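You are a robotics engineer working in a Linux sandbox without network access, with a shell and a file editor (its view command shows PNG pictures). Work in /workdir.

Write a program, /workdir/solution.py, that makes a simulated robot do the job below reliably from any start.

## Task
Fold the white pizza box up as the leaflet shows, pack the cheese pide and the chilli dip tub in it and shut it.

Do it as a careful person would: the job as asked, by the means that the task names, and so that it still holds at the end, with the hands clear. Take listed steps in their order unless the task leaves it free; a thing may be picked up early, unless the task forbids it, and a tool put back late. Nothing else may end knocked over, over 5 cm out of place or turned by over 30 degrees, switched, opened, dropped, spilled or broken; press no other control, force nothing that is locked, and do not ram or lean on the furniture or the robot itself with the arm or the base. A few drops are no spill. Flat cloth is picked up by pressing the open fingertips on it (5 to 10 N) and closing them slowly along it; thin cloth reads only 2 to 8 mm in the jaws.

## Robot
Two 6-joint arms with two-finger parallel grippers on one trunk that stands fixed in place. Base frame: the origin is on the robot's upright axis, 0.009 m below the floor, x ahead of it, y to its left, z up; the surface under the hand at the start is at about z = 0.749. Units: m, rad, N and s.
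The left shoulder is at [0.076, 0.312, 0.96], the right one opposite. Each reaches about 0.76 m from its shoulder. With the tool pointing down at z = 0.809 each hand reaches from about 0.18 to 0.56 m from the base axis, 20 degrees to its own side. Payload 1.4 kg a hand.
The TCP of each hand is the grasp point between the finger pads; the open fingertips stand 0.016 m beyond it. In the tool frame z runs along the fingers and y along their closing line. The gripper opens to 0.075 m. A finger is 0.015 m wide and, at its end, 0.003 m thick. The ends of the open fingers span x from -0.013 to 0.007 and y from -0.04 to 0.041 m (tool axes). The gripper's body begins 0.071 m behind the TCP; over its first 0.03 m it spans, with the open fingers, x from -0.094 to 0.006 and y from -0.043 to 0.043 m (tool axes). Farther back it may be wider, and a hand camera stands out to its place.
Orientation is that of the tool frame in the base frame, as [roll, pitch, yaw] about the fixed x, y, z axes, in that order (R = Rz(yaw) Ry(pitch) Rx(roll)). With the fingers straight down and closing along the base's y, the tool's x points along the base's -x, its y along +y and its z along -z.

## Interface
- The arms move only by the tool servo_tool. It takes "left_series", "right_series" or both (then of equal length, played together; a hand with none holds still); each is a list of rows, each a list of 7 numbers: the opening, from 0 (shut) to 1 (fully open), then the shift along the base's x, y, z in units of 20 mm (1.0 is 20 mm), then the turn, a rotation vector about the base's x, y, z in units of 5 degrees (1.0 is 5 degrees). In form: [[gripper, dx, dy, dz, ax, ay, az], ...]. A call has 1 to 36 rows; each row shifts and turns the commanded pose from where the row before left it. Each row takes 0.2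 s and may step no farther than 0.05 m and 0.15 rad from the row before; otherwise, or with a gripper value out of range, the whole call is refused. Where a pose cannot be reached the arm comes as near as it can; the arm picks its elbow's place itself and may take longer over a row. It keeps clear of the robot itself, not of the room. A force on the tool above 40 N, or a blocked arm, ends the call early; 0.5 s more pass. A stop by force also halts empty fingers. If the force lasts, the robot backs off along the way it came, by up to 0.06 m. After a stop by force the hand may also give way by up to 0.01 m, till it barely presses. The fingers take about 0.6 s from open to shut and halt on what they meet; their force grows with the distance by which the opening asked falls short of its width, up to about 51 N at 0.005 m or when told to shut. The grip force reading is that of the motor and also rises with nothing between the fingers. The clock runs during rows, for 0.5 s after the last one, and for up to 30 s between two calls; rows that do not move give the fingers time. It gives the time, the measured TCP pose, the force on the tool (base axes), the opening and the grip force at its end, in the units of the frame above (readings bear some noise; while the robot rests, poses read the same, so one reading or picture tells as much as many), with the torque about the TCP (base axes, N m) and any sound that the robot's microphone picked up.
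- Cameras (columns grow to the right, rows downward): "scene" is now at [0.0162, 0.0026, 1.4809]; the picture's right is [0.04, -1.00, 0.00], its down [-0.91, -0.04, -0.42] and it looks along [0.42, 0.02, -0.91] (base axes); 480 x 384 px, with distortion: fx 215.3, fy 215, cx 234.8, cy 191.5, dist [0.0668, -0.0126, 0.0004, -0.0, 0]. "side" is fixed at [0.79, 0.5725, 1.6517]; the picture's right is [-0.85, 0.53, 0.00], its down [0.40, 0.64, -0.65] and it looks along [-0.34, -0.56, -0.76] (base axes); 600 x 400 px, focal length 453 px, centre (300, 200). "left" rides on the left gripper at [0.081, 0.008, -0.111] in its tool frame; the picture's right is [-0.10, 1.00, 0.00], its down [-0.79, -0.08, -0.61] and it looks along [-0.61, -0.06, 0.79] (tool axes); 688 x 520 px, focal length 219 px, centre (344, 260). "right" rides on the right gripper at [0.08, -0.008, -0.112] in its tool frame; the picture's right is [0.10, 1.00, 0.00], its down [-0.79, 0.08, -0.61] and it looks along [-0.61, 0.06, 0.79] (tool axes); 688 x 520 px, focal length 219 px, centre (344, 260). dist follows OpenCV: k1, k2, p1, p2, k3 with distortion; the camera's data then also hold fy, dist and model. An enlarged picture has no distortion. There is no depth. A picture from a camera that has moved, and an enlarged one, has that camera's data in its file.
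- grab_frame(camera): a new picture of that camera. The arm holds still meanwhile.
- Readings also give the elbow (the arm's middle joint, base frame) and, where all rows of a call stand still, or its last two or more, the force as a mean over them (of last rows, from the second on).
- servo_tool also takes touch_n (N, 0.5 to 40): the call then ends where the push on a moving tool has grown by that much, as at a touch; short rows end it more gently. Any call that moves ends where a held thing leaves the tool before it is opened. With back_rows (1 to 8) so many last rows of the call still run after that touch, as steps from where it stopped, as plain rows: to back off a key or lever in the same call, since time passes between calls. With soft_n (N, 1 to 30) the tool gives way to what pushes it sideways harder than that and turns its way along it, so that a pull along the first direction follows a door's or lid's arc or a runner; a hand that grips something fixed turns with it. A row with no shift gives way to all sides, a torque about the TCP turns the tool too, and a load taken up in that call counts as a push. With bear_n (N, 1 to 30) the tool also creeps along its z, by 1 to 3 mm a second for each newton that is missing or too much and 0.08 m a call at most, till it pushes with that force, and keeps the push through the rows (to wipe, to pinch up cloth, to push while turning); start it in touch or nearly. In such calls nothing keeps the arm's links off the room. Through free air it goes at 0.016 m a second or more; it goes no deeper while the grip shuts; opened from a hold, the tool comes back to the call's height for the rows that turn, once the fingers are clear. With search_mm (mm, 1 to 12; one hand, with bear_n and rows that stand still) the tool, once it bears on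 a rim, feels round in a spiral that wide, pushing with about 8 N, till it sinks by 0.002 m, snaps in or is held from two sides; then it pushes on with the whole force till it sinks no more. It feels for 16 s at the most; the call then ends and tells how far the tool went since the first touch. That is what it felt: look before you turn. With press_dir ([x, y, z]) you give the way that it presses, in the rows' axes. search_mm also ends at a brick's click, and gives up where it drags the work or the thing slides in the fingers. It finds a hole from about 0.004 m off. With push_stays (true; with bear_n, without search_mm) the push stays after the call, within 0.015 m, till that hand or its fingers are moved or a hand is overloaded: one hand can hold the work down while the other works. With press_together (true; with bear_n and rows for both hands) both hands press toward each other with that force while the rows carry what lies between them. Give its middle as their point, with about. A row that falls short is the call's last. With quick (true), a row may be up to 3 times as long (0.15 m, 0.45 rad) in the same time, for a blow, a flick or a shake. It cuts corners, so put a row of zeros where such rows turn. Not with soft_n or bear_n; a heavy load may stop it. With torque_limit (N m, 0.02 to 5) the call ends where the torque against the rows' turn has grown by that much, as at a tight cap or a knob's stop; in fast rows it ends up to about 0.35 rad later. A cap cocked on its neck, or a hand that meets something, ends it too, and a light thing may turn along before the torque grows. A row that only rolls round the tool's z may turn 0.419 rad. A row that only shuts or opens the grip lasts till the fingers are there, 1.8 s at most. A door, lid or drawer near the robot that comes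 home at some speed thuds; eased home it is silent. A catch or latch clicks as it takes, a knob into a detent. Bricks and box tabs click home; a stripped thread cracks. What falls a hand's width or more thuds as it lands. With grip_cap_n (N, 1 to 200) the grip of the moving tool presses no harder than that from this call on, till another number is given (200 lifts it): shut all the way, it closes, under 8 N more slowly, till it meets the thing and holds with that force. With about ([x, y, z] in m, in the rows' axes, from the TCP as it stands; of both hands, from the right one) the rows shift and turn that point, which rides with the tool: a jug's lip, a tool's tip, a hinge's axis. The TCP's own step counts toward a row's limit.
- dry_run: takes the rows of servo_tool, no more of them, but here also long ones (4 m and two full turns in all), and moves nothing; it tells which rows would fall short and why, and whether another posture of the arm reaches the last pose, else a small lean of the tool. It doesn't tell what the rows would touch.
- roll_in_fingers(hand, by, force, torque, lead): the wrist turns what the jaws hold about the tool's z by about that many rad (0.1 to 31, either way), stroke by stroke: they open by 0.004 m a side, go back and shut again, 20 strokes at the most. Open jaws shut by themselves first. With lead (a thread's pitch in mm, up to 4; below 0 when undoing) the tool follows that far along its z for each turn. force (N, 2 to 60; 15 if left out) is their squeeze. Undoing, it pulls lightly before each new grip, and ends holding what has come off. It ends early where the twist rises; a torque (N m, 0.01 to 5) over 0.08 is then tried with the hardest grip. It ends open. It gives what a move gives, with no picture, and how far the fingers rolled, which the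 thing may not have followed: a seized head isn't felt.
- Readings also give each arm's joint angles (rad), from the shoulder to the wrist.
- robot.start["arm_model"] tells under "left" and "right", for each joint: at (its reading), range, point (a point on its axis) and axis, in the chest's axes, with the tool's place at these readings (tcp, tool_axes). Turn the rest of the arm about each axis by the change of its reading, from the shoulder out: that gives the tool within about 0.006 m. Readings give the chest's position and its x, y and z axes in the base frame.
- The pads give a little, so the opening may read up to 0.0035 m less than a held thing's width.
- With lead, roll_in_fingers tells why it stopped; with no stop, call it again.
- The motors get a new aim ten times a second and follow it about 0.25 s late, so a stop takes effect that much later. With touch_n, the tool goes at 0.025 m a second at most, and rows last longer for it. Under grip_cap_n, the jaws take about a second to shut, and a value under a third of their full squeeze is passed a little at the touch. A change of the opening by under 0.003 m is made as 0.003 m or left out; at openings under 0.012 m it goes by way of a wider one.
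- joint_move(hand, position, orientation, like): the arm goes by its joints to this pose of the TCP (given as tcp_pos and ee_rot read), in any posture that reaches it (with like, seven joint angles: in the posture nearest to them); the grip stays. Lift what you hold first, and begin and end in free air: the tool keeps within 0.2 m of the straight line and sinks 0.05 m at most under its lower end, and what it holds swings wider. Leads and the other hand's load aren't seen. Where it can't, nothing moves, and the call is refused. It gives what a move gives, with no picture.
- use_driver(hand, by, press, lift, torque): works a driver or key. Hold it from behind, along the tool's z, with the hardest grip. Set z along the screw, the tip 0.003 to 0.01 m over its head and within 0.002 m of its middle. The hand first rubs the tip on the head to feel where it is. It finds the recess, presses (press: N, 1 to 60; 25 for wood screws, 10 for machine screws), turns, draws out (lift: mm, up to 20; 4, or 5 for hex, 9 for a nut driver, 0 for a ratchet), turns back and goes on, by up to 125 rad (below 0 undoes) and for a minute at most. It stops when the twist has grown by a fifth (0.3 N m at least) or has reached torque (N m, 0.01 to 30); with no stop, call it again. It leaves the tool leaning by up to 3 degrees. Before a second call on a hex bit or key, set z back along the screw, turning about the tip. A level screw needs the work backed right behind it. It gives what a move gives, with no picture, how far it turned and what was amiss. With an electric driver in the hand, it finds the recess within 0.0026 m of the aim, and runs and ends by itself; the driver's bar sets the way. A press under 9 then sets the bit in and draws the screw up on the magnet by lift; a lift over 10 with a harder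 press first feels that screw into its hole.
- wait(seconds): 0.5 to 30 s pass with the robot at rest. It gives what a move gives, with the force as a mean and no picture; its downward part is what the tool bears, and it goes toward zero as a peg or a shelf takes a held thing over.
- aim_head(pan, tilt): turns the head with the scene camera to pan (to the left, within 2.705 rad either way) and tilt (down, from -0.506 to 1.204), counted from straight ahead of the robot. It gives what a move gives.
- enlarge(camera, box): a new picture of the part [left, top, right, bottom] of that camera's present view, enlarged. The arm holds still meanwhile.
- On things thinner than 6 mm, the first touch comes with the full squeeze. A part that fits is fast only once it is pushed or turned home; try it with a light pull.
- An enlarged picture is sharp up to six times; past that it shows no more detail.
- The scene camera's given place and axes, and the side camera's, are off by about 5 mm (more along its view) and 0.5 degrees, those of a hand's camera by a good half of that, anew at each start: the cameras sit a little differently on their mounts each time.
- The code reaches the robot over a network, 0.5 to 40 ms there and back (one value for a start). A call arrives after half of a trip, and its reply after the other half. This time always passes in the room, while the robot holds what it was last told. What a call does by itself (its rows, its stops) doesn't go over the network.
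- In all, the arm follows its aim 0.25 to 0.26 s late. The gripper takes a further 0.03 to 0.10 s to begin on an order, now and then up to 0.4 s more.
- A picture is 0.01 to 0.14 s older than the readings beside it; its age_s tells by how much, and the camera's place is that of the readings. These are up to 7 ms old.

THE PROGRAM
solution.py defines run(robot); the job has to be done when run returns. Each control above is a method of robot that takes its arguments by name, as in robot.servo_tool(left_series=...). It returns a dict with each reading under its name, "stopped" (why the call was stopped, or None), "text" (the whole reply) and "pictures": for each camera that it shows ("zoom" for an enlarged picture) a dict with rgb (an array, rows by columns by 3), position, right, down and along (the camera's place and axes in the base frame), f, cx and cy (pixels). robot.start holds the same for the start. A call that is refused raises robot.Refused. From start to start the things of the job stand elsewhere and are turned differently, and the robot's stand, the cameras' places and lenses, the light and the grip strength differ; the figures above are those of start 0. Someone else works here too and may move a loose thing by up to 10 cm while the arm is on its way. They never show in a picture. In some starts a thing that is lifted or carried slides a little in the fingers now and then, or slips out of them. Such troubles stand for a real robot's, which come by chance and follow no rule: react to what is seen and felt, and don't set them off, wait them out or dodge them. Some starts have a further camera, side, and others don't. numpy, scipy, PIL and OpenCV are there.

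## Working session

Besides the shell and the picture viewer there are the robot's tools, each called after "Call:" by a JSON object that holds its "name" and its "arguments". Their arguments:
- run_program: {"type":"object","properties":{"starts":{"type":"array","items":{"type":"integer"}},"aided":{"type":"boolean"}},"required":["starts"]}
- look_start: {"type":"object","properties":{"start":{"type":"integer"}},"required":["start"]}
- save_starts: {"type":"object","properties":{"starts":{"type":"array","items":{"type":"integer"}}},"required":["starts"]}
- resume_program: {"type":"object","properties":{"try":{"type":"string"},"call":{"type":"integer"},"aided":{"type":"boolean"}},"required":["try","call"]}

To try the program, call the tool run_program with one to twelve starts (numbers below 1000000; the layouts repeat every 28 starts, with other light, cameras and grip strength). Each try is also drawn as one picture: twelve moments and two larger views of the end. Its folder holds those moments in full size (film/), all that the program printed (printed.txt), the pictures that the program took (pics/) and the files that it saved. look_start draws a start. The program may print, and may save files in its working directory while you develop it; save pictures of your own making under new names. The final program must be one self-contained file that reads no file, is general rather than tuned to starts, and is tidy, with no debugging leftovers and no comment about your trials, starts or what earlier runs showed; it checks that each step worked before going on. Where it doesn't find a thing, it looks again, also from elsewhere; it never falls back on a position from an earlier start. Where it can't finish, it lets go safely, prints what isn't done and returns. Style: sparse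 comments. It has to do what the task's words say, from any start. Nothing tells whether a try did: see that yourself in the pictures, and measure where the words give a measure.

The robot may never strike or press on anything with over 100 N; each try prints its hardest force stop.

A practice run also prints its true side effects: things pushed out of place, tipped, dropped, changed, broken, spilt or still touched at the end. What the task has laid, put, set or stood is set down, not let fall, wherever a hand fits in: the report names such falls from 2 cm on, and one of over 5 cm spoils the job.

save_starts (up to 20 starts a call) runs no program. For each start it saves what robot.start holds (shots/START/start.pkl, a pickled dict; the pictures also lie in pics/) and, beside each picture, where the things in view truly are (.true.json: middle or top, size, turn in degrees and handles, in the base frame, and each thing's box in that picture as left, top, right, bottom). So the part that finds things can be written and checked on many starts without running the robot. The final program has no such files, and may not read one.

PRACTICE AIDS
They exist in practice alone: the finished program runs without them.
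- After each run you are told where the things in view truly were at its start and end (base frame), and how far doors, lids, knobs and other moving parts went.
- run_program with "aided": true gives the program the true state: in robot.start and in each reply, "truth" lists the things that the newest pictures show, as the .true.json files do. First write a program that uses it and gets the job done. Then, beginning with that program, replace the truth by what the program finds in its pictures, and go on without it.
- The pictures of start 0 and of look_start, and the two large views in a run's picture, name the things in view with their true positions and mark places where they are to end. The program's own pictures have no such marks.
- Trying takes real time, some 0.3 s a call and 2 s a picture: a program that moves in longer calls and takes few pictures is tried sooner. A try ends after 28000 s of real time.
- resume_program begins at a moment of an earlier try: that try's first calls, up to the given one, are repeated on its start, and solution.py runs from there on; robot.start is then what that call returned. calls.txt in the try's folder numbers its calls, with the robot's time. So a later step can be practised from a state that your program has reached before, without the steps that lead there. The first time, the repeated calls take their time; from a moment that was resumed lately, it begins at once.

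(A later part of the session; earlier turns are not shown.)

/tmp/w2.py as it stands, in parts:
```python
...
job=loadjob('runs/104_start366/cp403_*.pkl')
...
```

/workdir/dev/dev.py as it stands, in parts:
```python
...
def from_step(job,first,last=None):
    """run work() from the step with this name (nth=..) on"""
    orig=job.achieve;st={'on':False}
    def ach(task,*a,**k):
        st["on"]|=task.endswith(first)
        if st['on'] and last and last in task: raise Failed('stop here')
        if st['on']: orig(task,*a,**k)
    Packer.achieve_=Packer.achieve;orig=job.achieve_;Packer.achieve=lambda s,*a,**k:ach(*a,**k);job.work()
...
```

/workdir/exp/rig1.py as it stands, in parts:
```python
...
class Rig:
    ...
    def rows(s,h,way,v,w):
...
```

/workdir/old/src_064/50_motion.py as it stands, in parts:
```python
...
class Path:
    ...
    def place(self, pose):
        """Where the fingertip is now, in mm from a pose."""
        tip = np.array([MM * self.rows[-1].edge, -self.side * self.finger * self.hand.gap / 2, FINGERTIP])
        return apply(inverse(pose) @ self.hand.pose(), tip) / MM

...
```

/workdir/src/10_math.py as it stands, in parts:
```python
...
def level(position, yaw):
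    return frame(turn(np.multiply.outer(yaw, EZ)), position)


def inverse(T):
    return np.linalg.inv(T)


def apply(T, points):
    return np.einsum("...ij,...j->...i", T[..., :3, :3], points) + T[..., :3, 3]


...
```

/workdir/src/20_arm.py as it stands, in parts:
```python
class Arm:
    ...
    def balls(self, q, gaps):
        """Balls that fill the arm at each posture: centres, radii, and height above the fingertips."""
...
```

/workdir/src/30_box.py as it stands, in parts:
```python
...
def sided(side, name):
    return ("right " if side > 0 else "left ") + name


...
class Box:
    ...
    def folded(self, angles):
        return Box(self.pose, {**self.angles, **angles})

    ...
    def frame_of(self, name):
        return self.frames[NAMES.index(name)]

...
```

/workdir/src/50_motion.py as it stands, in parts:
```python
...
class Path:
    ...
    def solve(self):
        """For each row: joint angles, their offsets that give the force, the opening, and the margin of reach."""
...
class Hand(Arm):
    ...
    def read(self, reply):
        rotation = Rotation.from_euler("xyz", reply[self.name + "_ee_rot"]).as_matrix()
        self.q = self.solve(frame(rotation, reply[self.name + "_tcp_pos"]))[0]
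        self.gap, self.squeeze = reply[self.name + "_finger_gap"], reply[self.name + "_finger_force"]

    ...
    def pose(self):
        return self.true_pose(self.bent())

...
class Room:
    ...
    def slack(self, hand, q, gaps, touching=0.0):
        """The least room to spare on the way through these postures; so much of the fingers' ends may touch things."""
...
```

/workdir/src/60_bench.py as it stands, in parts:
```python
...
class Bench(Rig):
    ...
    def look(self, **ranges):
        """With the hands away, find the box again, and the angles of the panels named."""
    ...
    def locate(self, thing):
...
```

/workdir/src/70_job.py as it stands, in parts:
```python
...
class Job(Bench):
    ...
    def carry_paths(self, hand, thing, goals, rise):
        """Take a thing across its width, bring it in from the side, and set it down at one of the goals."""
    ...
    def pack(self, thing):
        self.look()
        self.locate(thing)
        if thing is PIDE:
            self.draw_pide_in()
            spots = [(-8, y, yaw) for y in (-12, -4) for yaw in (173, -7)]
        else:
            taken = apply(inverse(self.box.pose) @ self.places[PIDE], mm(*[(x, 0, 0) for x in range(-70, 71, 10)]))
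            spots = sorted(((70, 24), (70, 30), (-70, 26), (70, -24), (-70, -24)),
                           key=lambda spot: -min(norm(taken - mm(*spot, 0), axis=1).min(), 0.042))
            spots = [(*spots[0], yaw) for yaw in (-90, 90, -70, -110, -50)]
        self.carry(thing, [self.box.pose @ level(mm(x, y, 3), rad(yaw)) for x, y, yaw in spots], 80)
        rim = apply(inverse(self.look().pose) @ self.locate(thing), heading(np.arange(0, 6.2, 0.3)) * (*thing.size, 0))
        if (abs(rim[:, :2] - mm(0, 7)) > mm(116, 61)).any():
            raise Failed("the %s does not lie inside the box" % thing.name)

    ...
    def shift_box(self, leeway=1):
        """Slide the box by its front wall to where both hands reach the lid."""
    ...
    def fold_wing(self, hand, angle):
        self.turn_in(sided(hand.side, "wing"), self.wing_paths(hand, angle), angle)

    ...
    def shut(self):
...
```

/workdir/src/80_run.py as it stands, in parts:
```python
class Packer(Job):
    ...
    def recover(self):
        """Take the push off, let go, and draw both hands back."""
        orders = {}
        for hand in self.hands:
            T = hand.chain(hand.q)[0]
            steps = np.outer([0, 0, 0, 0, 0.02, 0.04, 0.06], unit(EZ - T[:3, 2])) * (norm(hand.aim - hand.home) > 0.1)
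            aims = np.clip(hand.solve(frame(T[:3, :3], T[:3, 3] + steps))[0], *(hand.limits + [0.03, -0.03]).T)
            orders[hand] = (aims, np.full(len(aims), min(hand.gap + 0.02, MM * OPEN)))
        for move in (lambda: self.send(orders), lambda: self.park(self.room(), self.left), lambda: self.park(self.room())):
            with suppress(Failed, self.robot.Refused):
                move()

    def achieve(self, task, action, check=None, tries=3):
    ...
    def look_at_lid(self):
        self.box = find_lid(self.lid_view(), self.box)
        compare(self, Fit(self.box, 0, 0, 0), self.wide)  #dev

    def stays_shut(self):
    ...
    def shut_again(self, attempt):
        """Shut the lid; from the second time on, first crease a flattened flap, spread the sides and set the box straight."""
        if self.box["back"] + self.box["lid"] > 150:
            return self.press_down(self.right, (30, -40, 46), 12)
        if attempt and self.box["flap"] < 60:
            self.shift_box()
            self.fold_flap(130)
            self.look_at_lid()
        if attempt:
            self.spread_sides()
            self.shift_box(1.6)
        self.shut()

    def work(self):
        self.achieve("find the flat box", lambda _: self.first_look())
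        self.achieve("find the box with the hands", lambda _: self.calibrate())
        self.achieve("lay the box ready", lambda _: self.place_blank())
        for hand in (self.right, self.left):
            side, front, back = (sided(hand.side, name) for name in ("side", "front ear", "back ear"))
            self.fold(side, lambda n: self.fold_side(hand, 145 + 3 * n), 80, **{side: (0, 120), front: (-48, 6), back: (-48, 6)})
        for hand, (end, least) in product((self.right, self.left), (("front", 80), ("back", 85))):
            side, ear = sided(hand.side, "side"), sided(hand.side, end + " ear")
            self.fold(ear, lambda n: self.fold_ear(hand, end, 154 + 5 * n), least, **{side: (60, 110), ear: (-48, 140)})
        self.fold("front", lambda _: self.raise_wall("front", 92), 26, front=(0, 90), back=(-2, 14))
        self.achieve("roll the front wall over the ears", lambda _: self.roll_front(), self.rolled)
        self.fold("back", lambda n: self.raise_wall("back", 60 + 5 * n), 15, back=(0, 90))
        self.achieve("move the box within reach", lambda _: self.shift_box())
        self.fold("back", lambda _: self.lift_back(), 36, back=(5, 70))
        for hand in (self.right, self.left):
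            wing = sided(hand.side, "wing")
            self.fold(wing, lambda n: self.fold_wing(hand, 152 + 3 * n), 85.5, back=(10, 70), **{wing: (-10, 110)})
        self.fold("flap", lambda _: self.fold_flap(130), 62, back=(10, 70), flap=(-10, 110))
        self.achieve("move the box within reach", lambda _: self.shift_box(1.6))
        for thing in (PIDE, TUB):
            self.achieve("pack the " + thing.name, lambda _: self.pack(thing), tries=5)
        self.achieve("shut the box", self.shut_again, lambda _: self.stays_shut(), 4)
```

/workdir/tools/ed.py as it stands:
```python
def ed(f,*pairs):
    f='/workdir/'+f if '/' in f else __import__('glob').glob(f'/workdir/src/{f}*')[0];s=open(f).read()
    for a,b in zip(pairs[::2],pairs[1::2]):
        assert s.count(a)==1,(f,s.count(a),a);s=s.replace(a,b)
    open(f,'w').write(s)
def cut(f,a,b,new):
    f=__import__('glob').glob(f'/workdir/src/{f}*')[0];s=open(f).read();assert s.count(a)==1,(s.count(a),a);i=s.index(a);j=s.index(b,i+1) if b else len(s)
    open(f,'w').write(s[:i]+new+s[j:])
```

```bash
cd /workdir && sed -i '/^class Planned/,$d' /tmp/w2.py && cat >> /tmp/w2.py <<'E'
print(job.places[TUB][:3,3])
true=job.box.folded({'back':33,'lid':10});W=apply(true.frame_of('right wing'),mm(*product(range(121,154,4),range(120,250,5),[0])))
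room=job.room(without=['tub'])
for yaw in (-90,-70,-50,-30,-110,90):
  for k,p in zip(range(2),job.carry_paths(job.right,TUB,[job.box.pose@level(mm(70,24,3),rad(yaw))],80)):
    h=p.hand;q,_,g,m=p.solve();c,rad_,hh=h.balls(q,g);d=cKDTree(W).query(c)[0]-rad_;i=d.min(1).argmin()
    print(yaw,k,'slack',round(room.slack(h,q,g,0.034)*1000,1),'reach',m.min().round(2),p.rows[i].part,round(d[i].min()*1000),hh[d[i].argmin()],(apply(inverse(true.pose),c[i,d[i].argmin()])*1000).round())
E
python3 /tmp/w2.py; cat tools/feascarry.py | head -30; grep -h -A3 'CP.*pack the pide' runs/08[346]_*/log.txt | grep plan | sort | uniq -c | tr -s ' ' | tr '\n' ';'
```

```text
[0.373 0.    0.739] -89.95132954135555 31.510792268179042
[ 0.452 -0.29   0.739]
-90 0 slack -1.7 reach 0.52 leave 3 0.076 [114. 104.  87.]
-90 1 slack -1.7 reach 0.52 leave 3 0.076 [114. 104.  87.]
-70 0 slack 4.9 reach 0.51 leave 22 0.061 [97. 73. 72.]
-70 1 slack 4.9 reach 0.51 leave 22 0.061 [97. 73. 72.]
-50 0 slack 3.3 reach 0.5 leave 31 0.061 [89. 67. 72.]
-50 1 slack 3.3 reach 0.5 leave 31 0.061 [89. 67. 72.]
-30 0 slack 5.8 reach 0.51 leave 35 0.061 [87. 63. 72.]
-30 1 slack 5.8 reach 0.51 leave 35 0.061 [87. 63. 72.]
-110 0 slack 2.6 reach 0.55 lower 10 0.076 [120.  91.  87.]
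-110 1 slack 2.6 reach 0.55 lower 10 0.076 [120.  91.  87.]
90 0 slack 6.5 reach -1.04 leave 59 0.046 [110.  22.  57.]
90 1 slack 6.5 reach -0.42 leave 59 0.046 [110.  22.  57.]
exec(open('/workdir/tools/feas.py').read().split('def one(')[0])
def one(a):
    s,k,d,name=a;F=sorted(glob.glob('/workdir/runs/053*/cp66_*'));j=loadjob(F[k%8]);globals()['log']=lambda *a:SL.append(a[2]) if 'plan' in a[0] else None;globals()['why']=lambda *a:0
    j.travel=lambda r,*p:ap(*p);j.clutter=np.zeros((1,3));j.box=Box(level([.372,0,j.table],rad(-90))).folded({**EARS,**ROLL,'back':32,'lid':17,'right wing':90,'left wing':90,'flap':75})
    th=dict(pide=PIDE,tub=TUB)[name];t=truth(s)['cheese pide' if th is PIDE else 'chilli dip tub'];r=np.random.RandomState(s*100+k)
    j.places={PIDE:j.box.pose@level(mm(-8,-12,3),rad(-7))};j.places[th]=level(np.r_[t['centre'][:2],j.table+th.foot]+d*heading(r.uniform(0,6.3)),rad(t['yaw']));j.look=lambda:0;j.locate=lambda t:0
    t0=time.process_time();p=plan(j.pack,th);return num(p)+(p[0].hand.name[0] if p else '')+'(%.0f)'%(time.process_time()-t0)
if __name__=='__main__':
    S=eval(sys.argv[2]);d=float(sys.argv[3])
    with Pool(2) as P: print(*[f'{s}:{r}' for s,r in zip(S,P.map(one,[(s,k,d,sys.argv[1]) for k,s in enumerate(S)]))])
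 1 plan right 3 #36; 9 plan right 4 #14; 3 plan right 5 #14; 1 plan right 5 #16; 1 plan right 5 #35; 19 plan right 6 #35; 1 plan right 6 #38;
```

```bash
cd /workdir && python3 - <<'E'
exec(open('tools/ed.py').read())
ed('70','''            spots = sorted(((70, 24), (70, 30), (-70, 26), (70, -24), (-70, -24)),
                           key=lambda spot: -min(norm(taken - mm(*spot, 0), axis=1).min(), 0.042))
            spots = [(*spots[0], yaw) for yaw in (-90, 90, -70, -110, -50)]
''','''            x, y = max(((70, 24), (70, 30), (-70, 26), (70, -24), (-70, -24)),
                       key=lambda spot: min(norm(taken - mm(*spot, 0), axis=1).min(), 0.042))
            spots = [(x, y, np.sign(x) * inward - 90) for inward in (20, 180, 40, 60)]
''')
ed('80','''        """Shut the lid; from the second time on, first crease a flattened flap, spread the sides and set the box straight."""
''','''        """Shut the lid, once splayed wings are folded again; a further try also sees to the flap, sides and place."""
''','''        if attempt and self.box["flap"] < 60:
''','''        for hand in self.hands:
            wing = sided(hand.side, "wing")
            if self.look(**{wing: (30, 110)})[wing] < (85.5 if attempt else 83.5):
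                self.shift_box(1.6)
                self.fold_wing(hand, 155)
                self.look_at_lid()
        if attempt and self.box["flap"] < 60:
''','''lambda _: self.stays_shut(), 4)''','''lambda _: self.stays_shut(), 5)''')
E
python3 tools/feascarry.py tub 'range(28)' 0 2>&1 | tail -n 2; python3 tools/feascarry.py tub 'range(28)' 0.07 2>&1 | tail -n 2
tools/build <<'E'
FROM='104_start366/cp420'
def script(job,resumed):
    job.look(back=(10,70))
    job.locate(PIDE);job.locate(TUB)
    from_step(job,'shut the box')
E
```

```text
0:0s4r(0) 1:1s3r(0) 2:2s4r(0) 3:3s4r(0) 4:0s4r(0) 5:0s4r(0) 6:0s4r(0) 7:0s4r(0) 8:0s4r(0) 9:0s4r(0) 10:0s4r(0) 11:3s4r(0) 12:0s4r(0) 13:0s4r(0) 14:0s4r(0) 15:0s4r(0) 16:5s4r(0) 17:4s4r(0) 18:1s4r(0) 19:0s4r(0) 20:0s4r(0) 21:0s4r(0) 22:0s4r(0) 23:1s4r(0) 24:0s4r(0) 25:0s4r(0) 26:0s4r(0) 27:4s4r(0)
0:0s4r(0) 1:0s0r(3) 2:71s3r(1) 3:0s4r(0) 4:0s4r(0) 5:0s4r(0) 6:2s4r(0) 7:30s3r(0) 8:5s4r(0) 9:0s4r(0) 10:3s4r(0) 11:0s4r(0) 12:0s4r(0) 13:0s4r(0) 14:0s4r(0) 15:4s4r(0) 16:1s4r(0) 17:0s4r(0) 18:2s2r(3) 19:0s4r(0) 20:28s6r(0) 21:0s4r(0) 22:0s4r(0) 23:3s4r(0) 24:0s4r(0) 25:0s4r(0) 26:4s4r(0) 27:0s4r(0)
```

Call:
{"name": "resume_program", "arguments": {"try": "103_start366", "call": 431, "aided": true}}

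```text
start 366: the program ran to its end; ended at 1061 s after 41 calls; force stops 0; side effects: none; picture: runs/108_start366/film.png
truly, at the start (base frame, m): white pizza box middle [0.384, 0.061, 0.737], turned -103.0 degrees; cheese pide middle [0.397, 0.396, 0.752], turned -73.0 degrees; white pizza box inside top [0.385, 0.061, 0.738], turned -103.0 degrees; chilli dip tub middle [0.461, -0.186, 0.751], turned -146.0 degrees; white pizza box left front ear middle [0.321, 0.223, 0.737], turned to -0.0 degrees (shut 90.0, open 0.0); white pizza box wall top middle [0.267, 0.087, 0.737], turned to -0.0 degrees (shut 90.0, open 0.0); white pizza box front wall middle [0.292, 0.082, 0.737], turned to -0.0 degrees (shut 90.0, open 0.0); white pizza box inner wall middle [0.242, 0.093, 0.737], turned to -0.0 degrees (shut 90.0, open 0.0); white pizza box left side middle [0.415, 0.202, 0.737], turned to 0.0 degrees (shut 90.0, open 0.0); white pizza box left back ear middle [0.507, 0.181, 0.737], turned to 0.0 degrees (shut 90.0, open 0.0); white pizza box back wall middle [0.476, 0.04, 0.737], turned to -0.0 degrees (shut 90.0, open 0.0); white pizza box right front ear middle [0.258, -0.058, 0.737], turned to -0.0 degrees (shut 90.0, open 0.0); white pizza box right side middle [0.352, -0.08, 0.737], turned to 0.0 degrees (shut 90.0, open 0.0); pide board middle [0.397, 0.396, 0.738], turned -161.0 degrees; white pizza box right back ear middle [0.444, -0.1, 0.737], turned to 0.0 degrees (shut 90.0, open 0.0); white pizza box left lid wing middle [0.595, 0.151, 0.737], turned to 0.0 degrees (shut 90.0, open 0.0)
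truly, at the end (base frame, m): white pizza box middle [0.377, 0.001, 0.737], turned -93.0 degrees; cheese pide middle [0.372, 0.008, 0.749], turned -100.0 degrees; white pizza box inside top [0.378, 0.001, 0.738], turned -93.0 degrees; chilli dip tub middle [0.4, -0.071, 0.754], turned -177.0 degrees; pide board middle [0.397, 0.396, 0.738], turned -161.0 degrees
truly, parts that move: white pizza box left front ear turns from 90 (shut) to 0 (open) degrees: -0 at the start, -0 to 89.6 on the way, 89.6 at the end; white pizza box wall top turns from 90 (shut) to 0 (open) degrees: -0 at the start, -0 to 89.1 on the way, 88.1 at the end; white pizza box front wall turns from 90 (shut) to 0 (open) degrees: -0 at the start, -0 to 89.6 on the way, 89.3 at the end; white pizza box inner wall turns from 90 (shut) to 0 (open) degrees: -0 at the start, -0 to 91.6 on the way, 91 at the end; white pizza box left side turns from 90 (shut) to 0 (open) degrees: 0 at the start, 0 to 89.5 on the way, 89.5 at the end; white pizza box left back ear turns from 90 (shut) to 0 (open) degrees: 0 at the start, 0 to 90.1 on the way, 89.4 at the end; white pizza box back wall turns from 90 (shut) to 0 (open) degrees: -0 at the start, -0 to 90.5 on the way, 87.3 at the end; white pizza box right front ear turns from 90 (shut) to 0 (open) degrees: -0 at the start, -0 to -0 on the way, -0 at the end
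```

```bash
cd /workdir && grep -v why runs/108_start366/log.txt | sed 's/  */ /g;s/?//g;s/front=.*inner=[0-9/]* //;s/[RL][FB]=[0-9/]* //g' | cut -c1-130; tools/build <<'E'
FROM='104_start366/cp420'
def script(job,resumed):
    job.look(back=(10,70))
    job.locate(PIDE);job.locate(TUB)
    job.achieve("shut the box", lambda n: job.shut_again(n) if n else job.shut(), lambda _: job.stays_shut(), 5)
E
```

```text
resume /workdir/runs/104_start366/cp420_929.pkl
 look 421 212/293 [374. -2.] -91 [-4. -2.] back=33 lid=17 flap=76 RS=89 RW=86 LS=89 LW=86
 found pide [366. 4.] 82 [-9. -3.] -98.0 0
 found tub [402. -74.] 0 [-3. -3.] -175.0 0
 look 426 209/293 [374. -2.] -91 [-4. -2.] back=33 lid=17 flap=76 RS=89 RW=86 LS=89 LW=92
 look 427 239/293 [374. -2.] -91 [-4. -2.] back=33 lid=17 flap=76 RS=89 RW=82 LS=89 LW=92
 found tub [402. -74.] 0 [-3. -3.] -175.0 0
 shift to [0.37 0. ] -89.99999999999999
 plan right 13 #1
 plan left 5 #1
 sight left 258 258 2.4
 r.down (123 152 115) e(2 1 2) F(0 0 -1) g47 l.press (81 -67 22) e(1 1 0) F(-1 0 -1) back=33 RW=79 box+[-7 0 -1 0 -1]
 l.grip (80 -66 22) e(0 2 0) F(0 0 -10) g9 
 r.grip (122 151 112) e(1 1 -1) F(0 0 0) g2 
 r.lift (122 54 137) e(1 6 0) F(1 -3 4) g3 back=73 lid=13 RW=83
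 clamp 57.0 0.002 
 !! 438 stopped in row 20 (right hand): the held thing left the tool; the commanded pose is now the measured one
 r.fold (97 80 137) e(1 0 2) F(0 0 0) back=41 RW=89
 r.ease (114 115 134) e(0 0 3) F(0 0 -1) 
 r.leave (112 102 174) e(2 0 -6) F(0 0 2) 
 l.leave (83 -71 57) e(3 -3 -5) F(1 0 2) 
 look 445 0/290 [375. -3.] -92 [-4. -2.] back=43/41 lid=13/13 flap=74/75 RS=89/90 RW=90/89 LS=89/90 LW=92/89
 plan right 12 #0
 plan left 13 #1
 sight left 246 224 1.0
 l.down (51 -68 38) e(1 -1 1) F(0 2 -1) r.down (85 167 60) e(0 -2 -5) F(0 0 0) 
 l.grip (51 -67 37) e(1 0 0) F(0 1 -1) g14 
 r.swing (47 -22 107) e(2 -4 -3) F(-1 -1 -2) back=90 lid=59 box+[2 0 0 0 0]
 l.tuck (53 -67 39) e(3 1 0) F(-1 0 -1) g10 r.tuck (42 -16 107) e(-3 8 6) F(-1 -2 -4) back=83 lid=67 flap=102 box+[-1 0 0 -2 0]
 l.lower (52 -73 38) e(2 -5 -1) F(0 1 0) g10 r.lower (44 -26 89) e(-1 6 6) F(-1 -1 -5) back=86 lid=73 flap=95 box+[-4 2 0 1 0]
 l.enter (51 -71 38) e(1 -3 -1) F(-1 0 0) g12 r.enter (44 -28 79) e(-1 7 6) F(-2 -1 -5) lid=78 flap=98
 l.shut (51 -72 39) e(1 -4 0) F(0 2 -2) g12 r.shut (45 -33 65) e(0 3 0) F(0 -1 -2) lid=85 flap=96
 l.leave (89 -95 73) e(-1 0 -2) F(0 1 -1) flap=91 box+[ 2 -1 0 -1 0]
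 r.press (49 -38 44) e(4 0 -2) F(-1 1 -9) back=89 lid=94 flap=86
 r.leave (65 -41 99) e(0 -3 -6) F(2 0 3) 
 shut 1.0
 dark 6
== CP 461 shut the box t 1061 real 135
```

```bash
cd /workdir && ls && wc -l src/* && cat tools/final tools/build
```

```text
__pycache__
dev
exp
old
pics
runs
shots
solution.py
src
start0
tools
   88 src/10_math.py
  124 src/20_arm.py
  150 src/30_box.py
  262 src/40_vision.py
  284 src/50_motion.py
  168 src/60_bench.py
  686 src/70_job.py
  110 src/80_run.py
   11 src/90_main.py
 1883 total
#!/bin/bash
cd /workdir; cat src/*.py | grep -v '#dev$' | cat -s | python3 -c "
import sys,re
s=sys.stdin.read()
s=re.sub(r'\n+(?=(def|class) )','\n\n\n',s)
s=re.sub(r'(\n    [^\n]*)\n+(?=[A-Za-z])',r'\1\n\n\n',s)
open('solution.py','w').write(s.rstrip()+'\n');compile(s,'s','exec')"
#!/bin/sh
cd /workdir; cat > dev/script.py; cat src/[1-8]*.py dev/dev.py dev/script.py > solution.py; python3 -m py_compile solution.py
```

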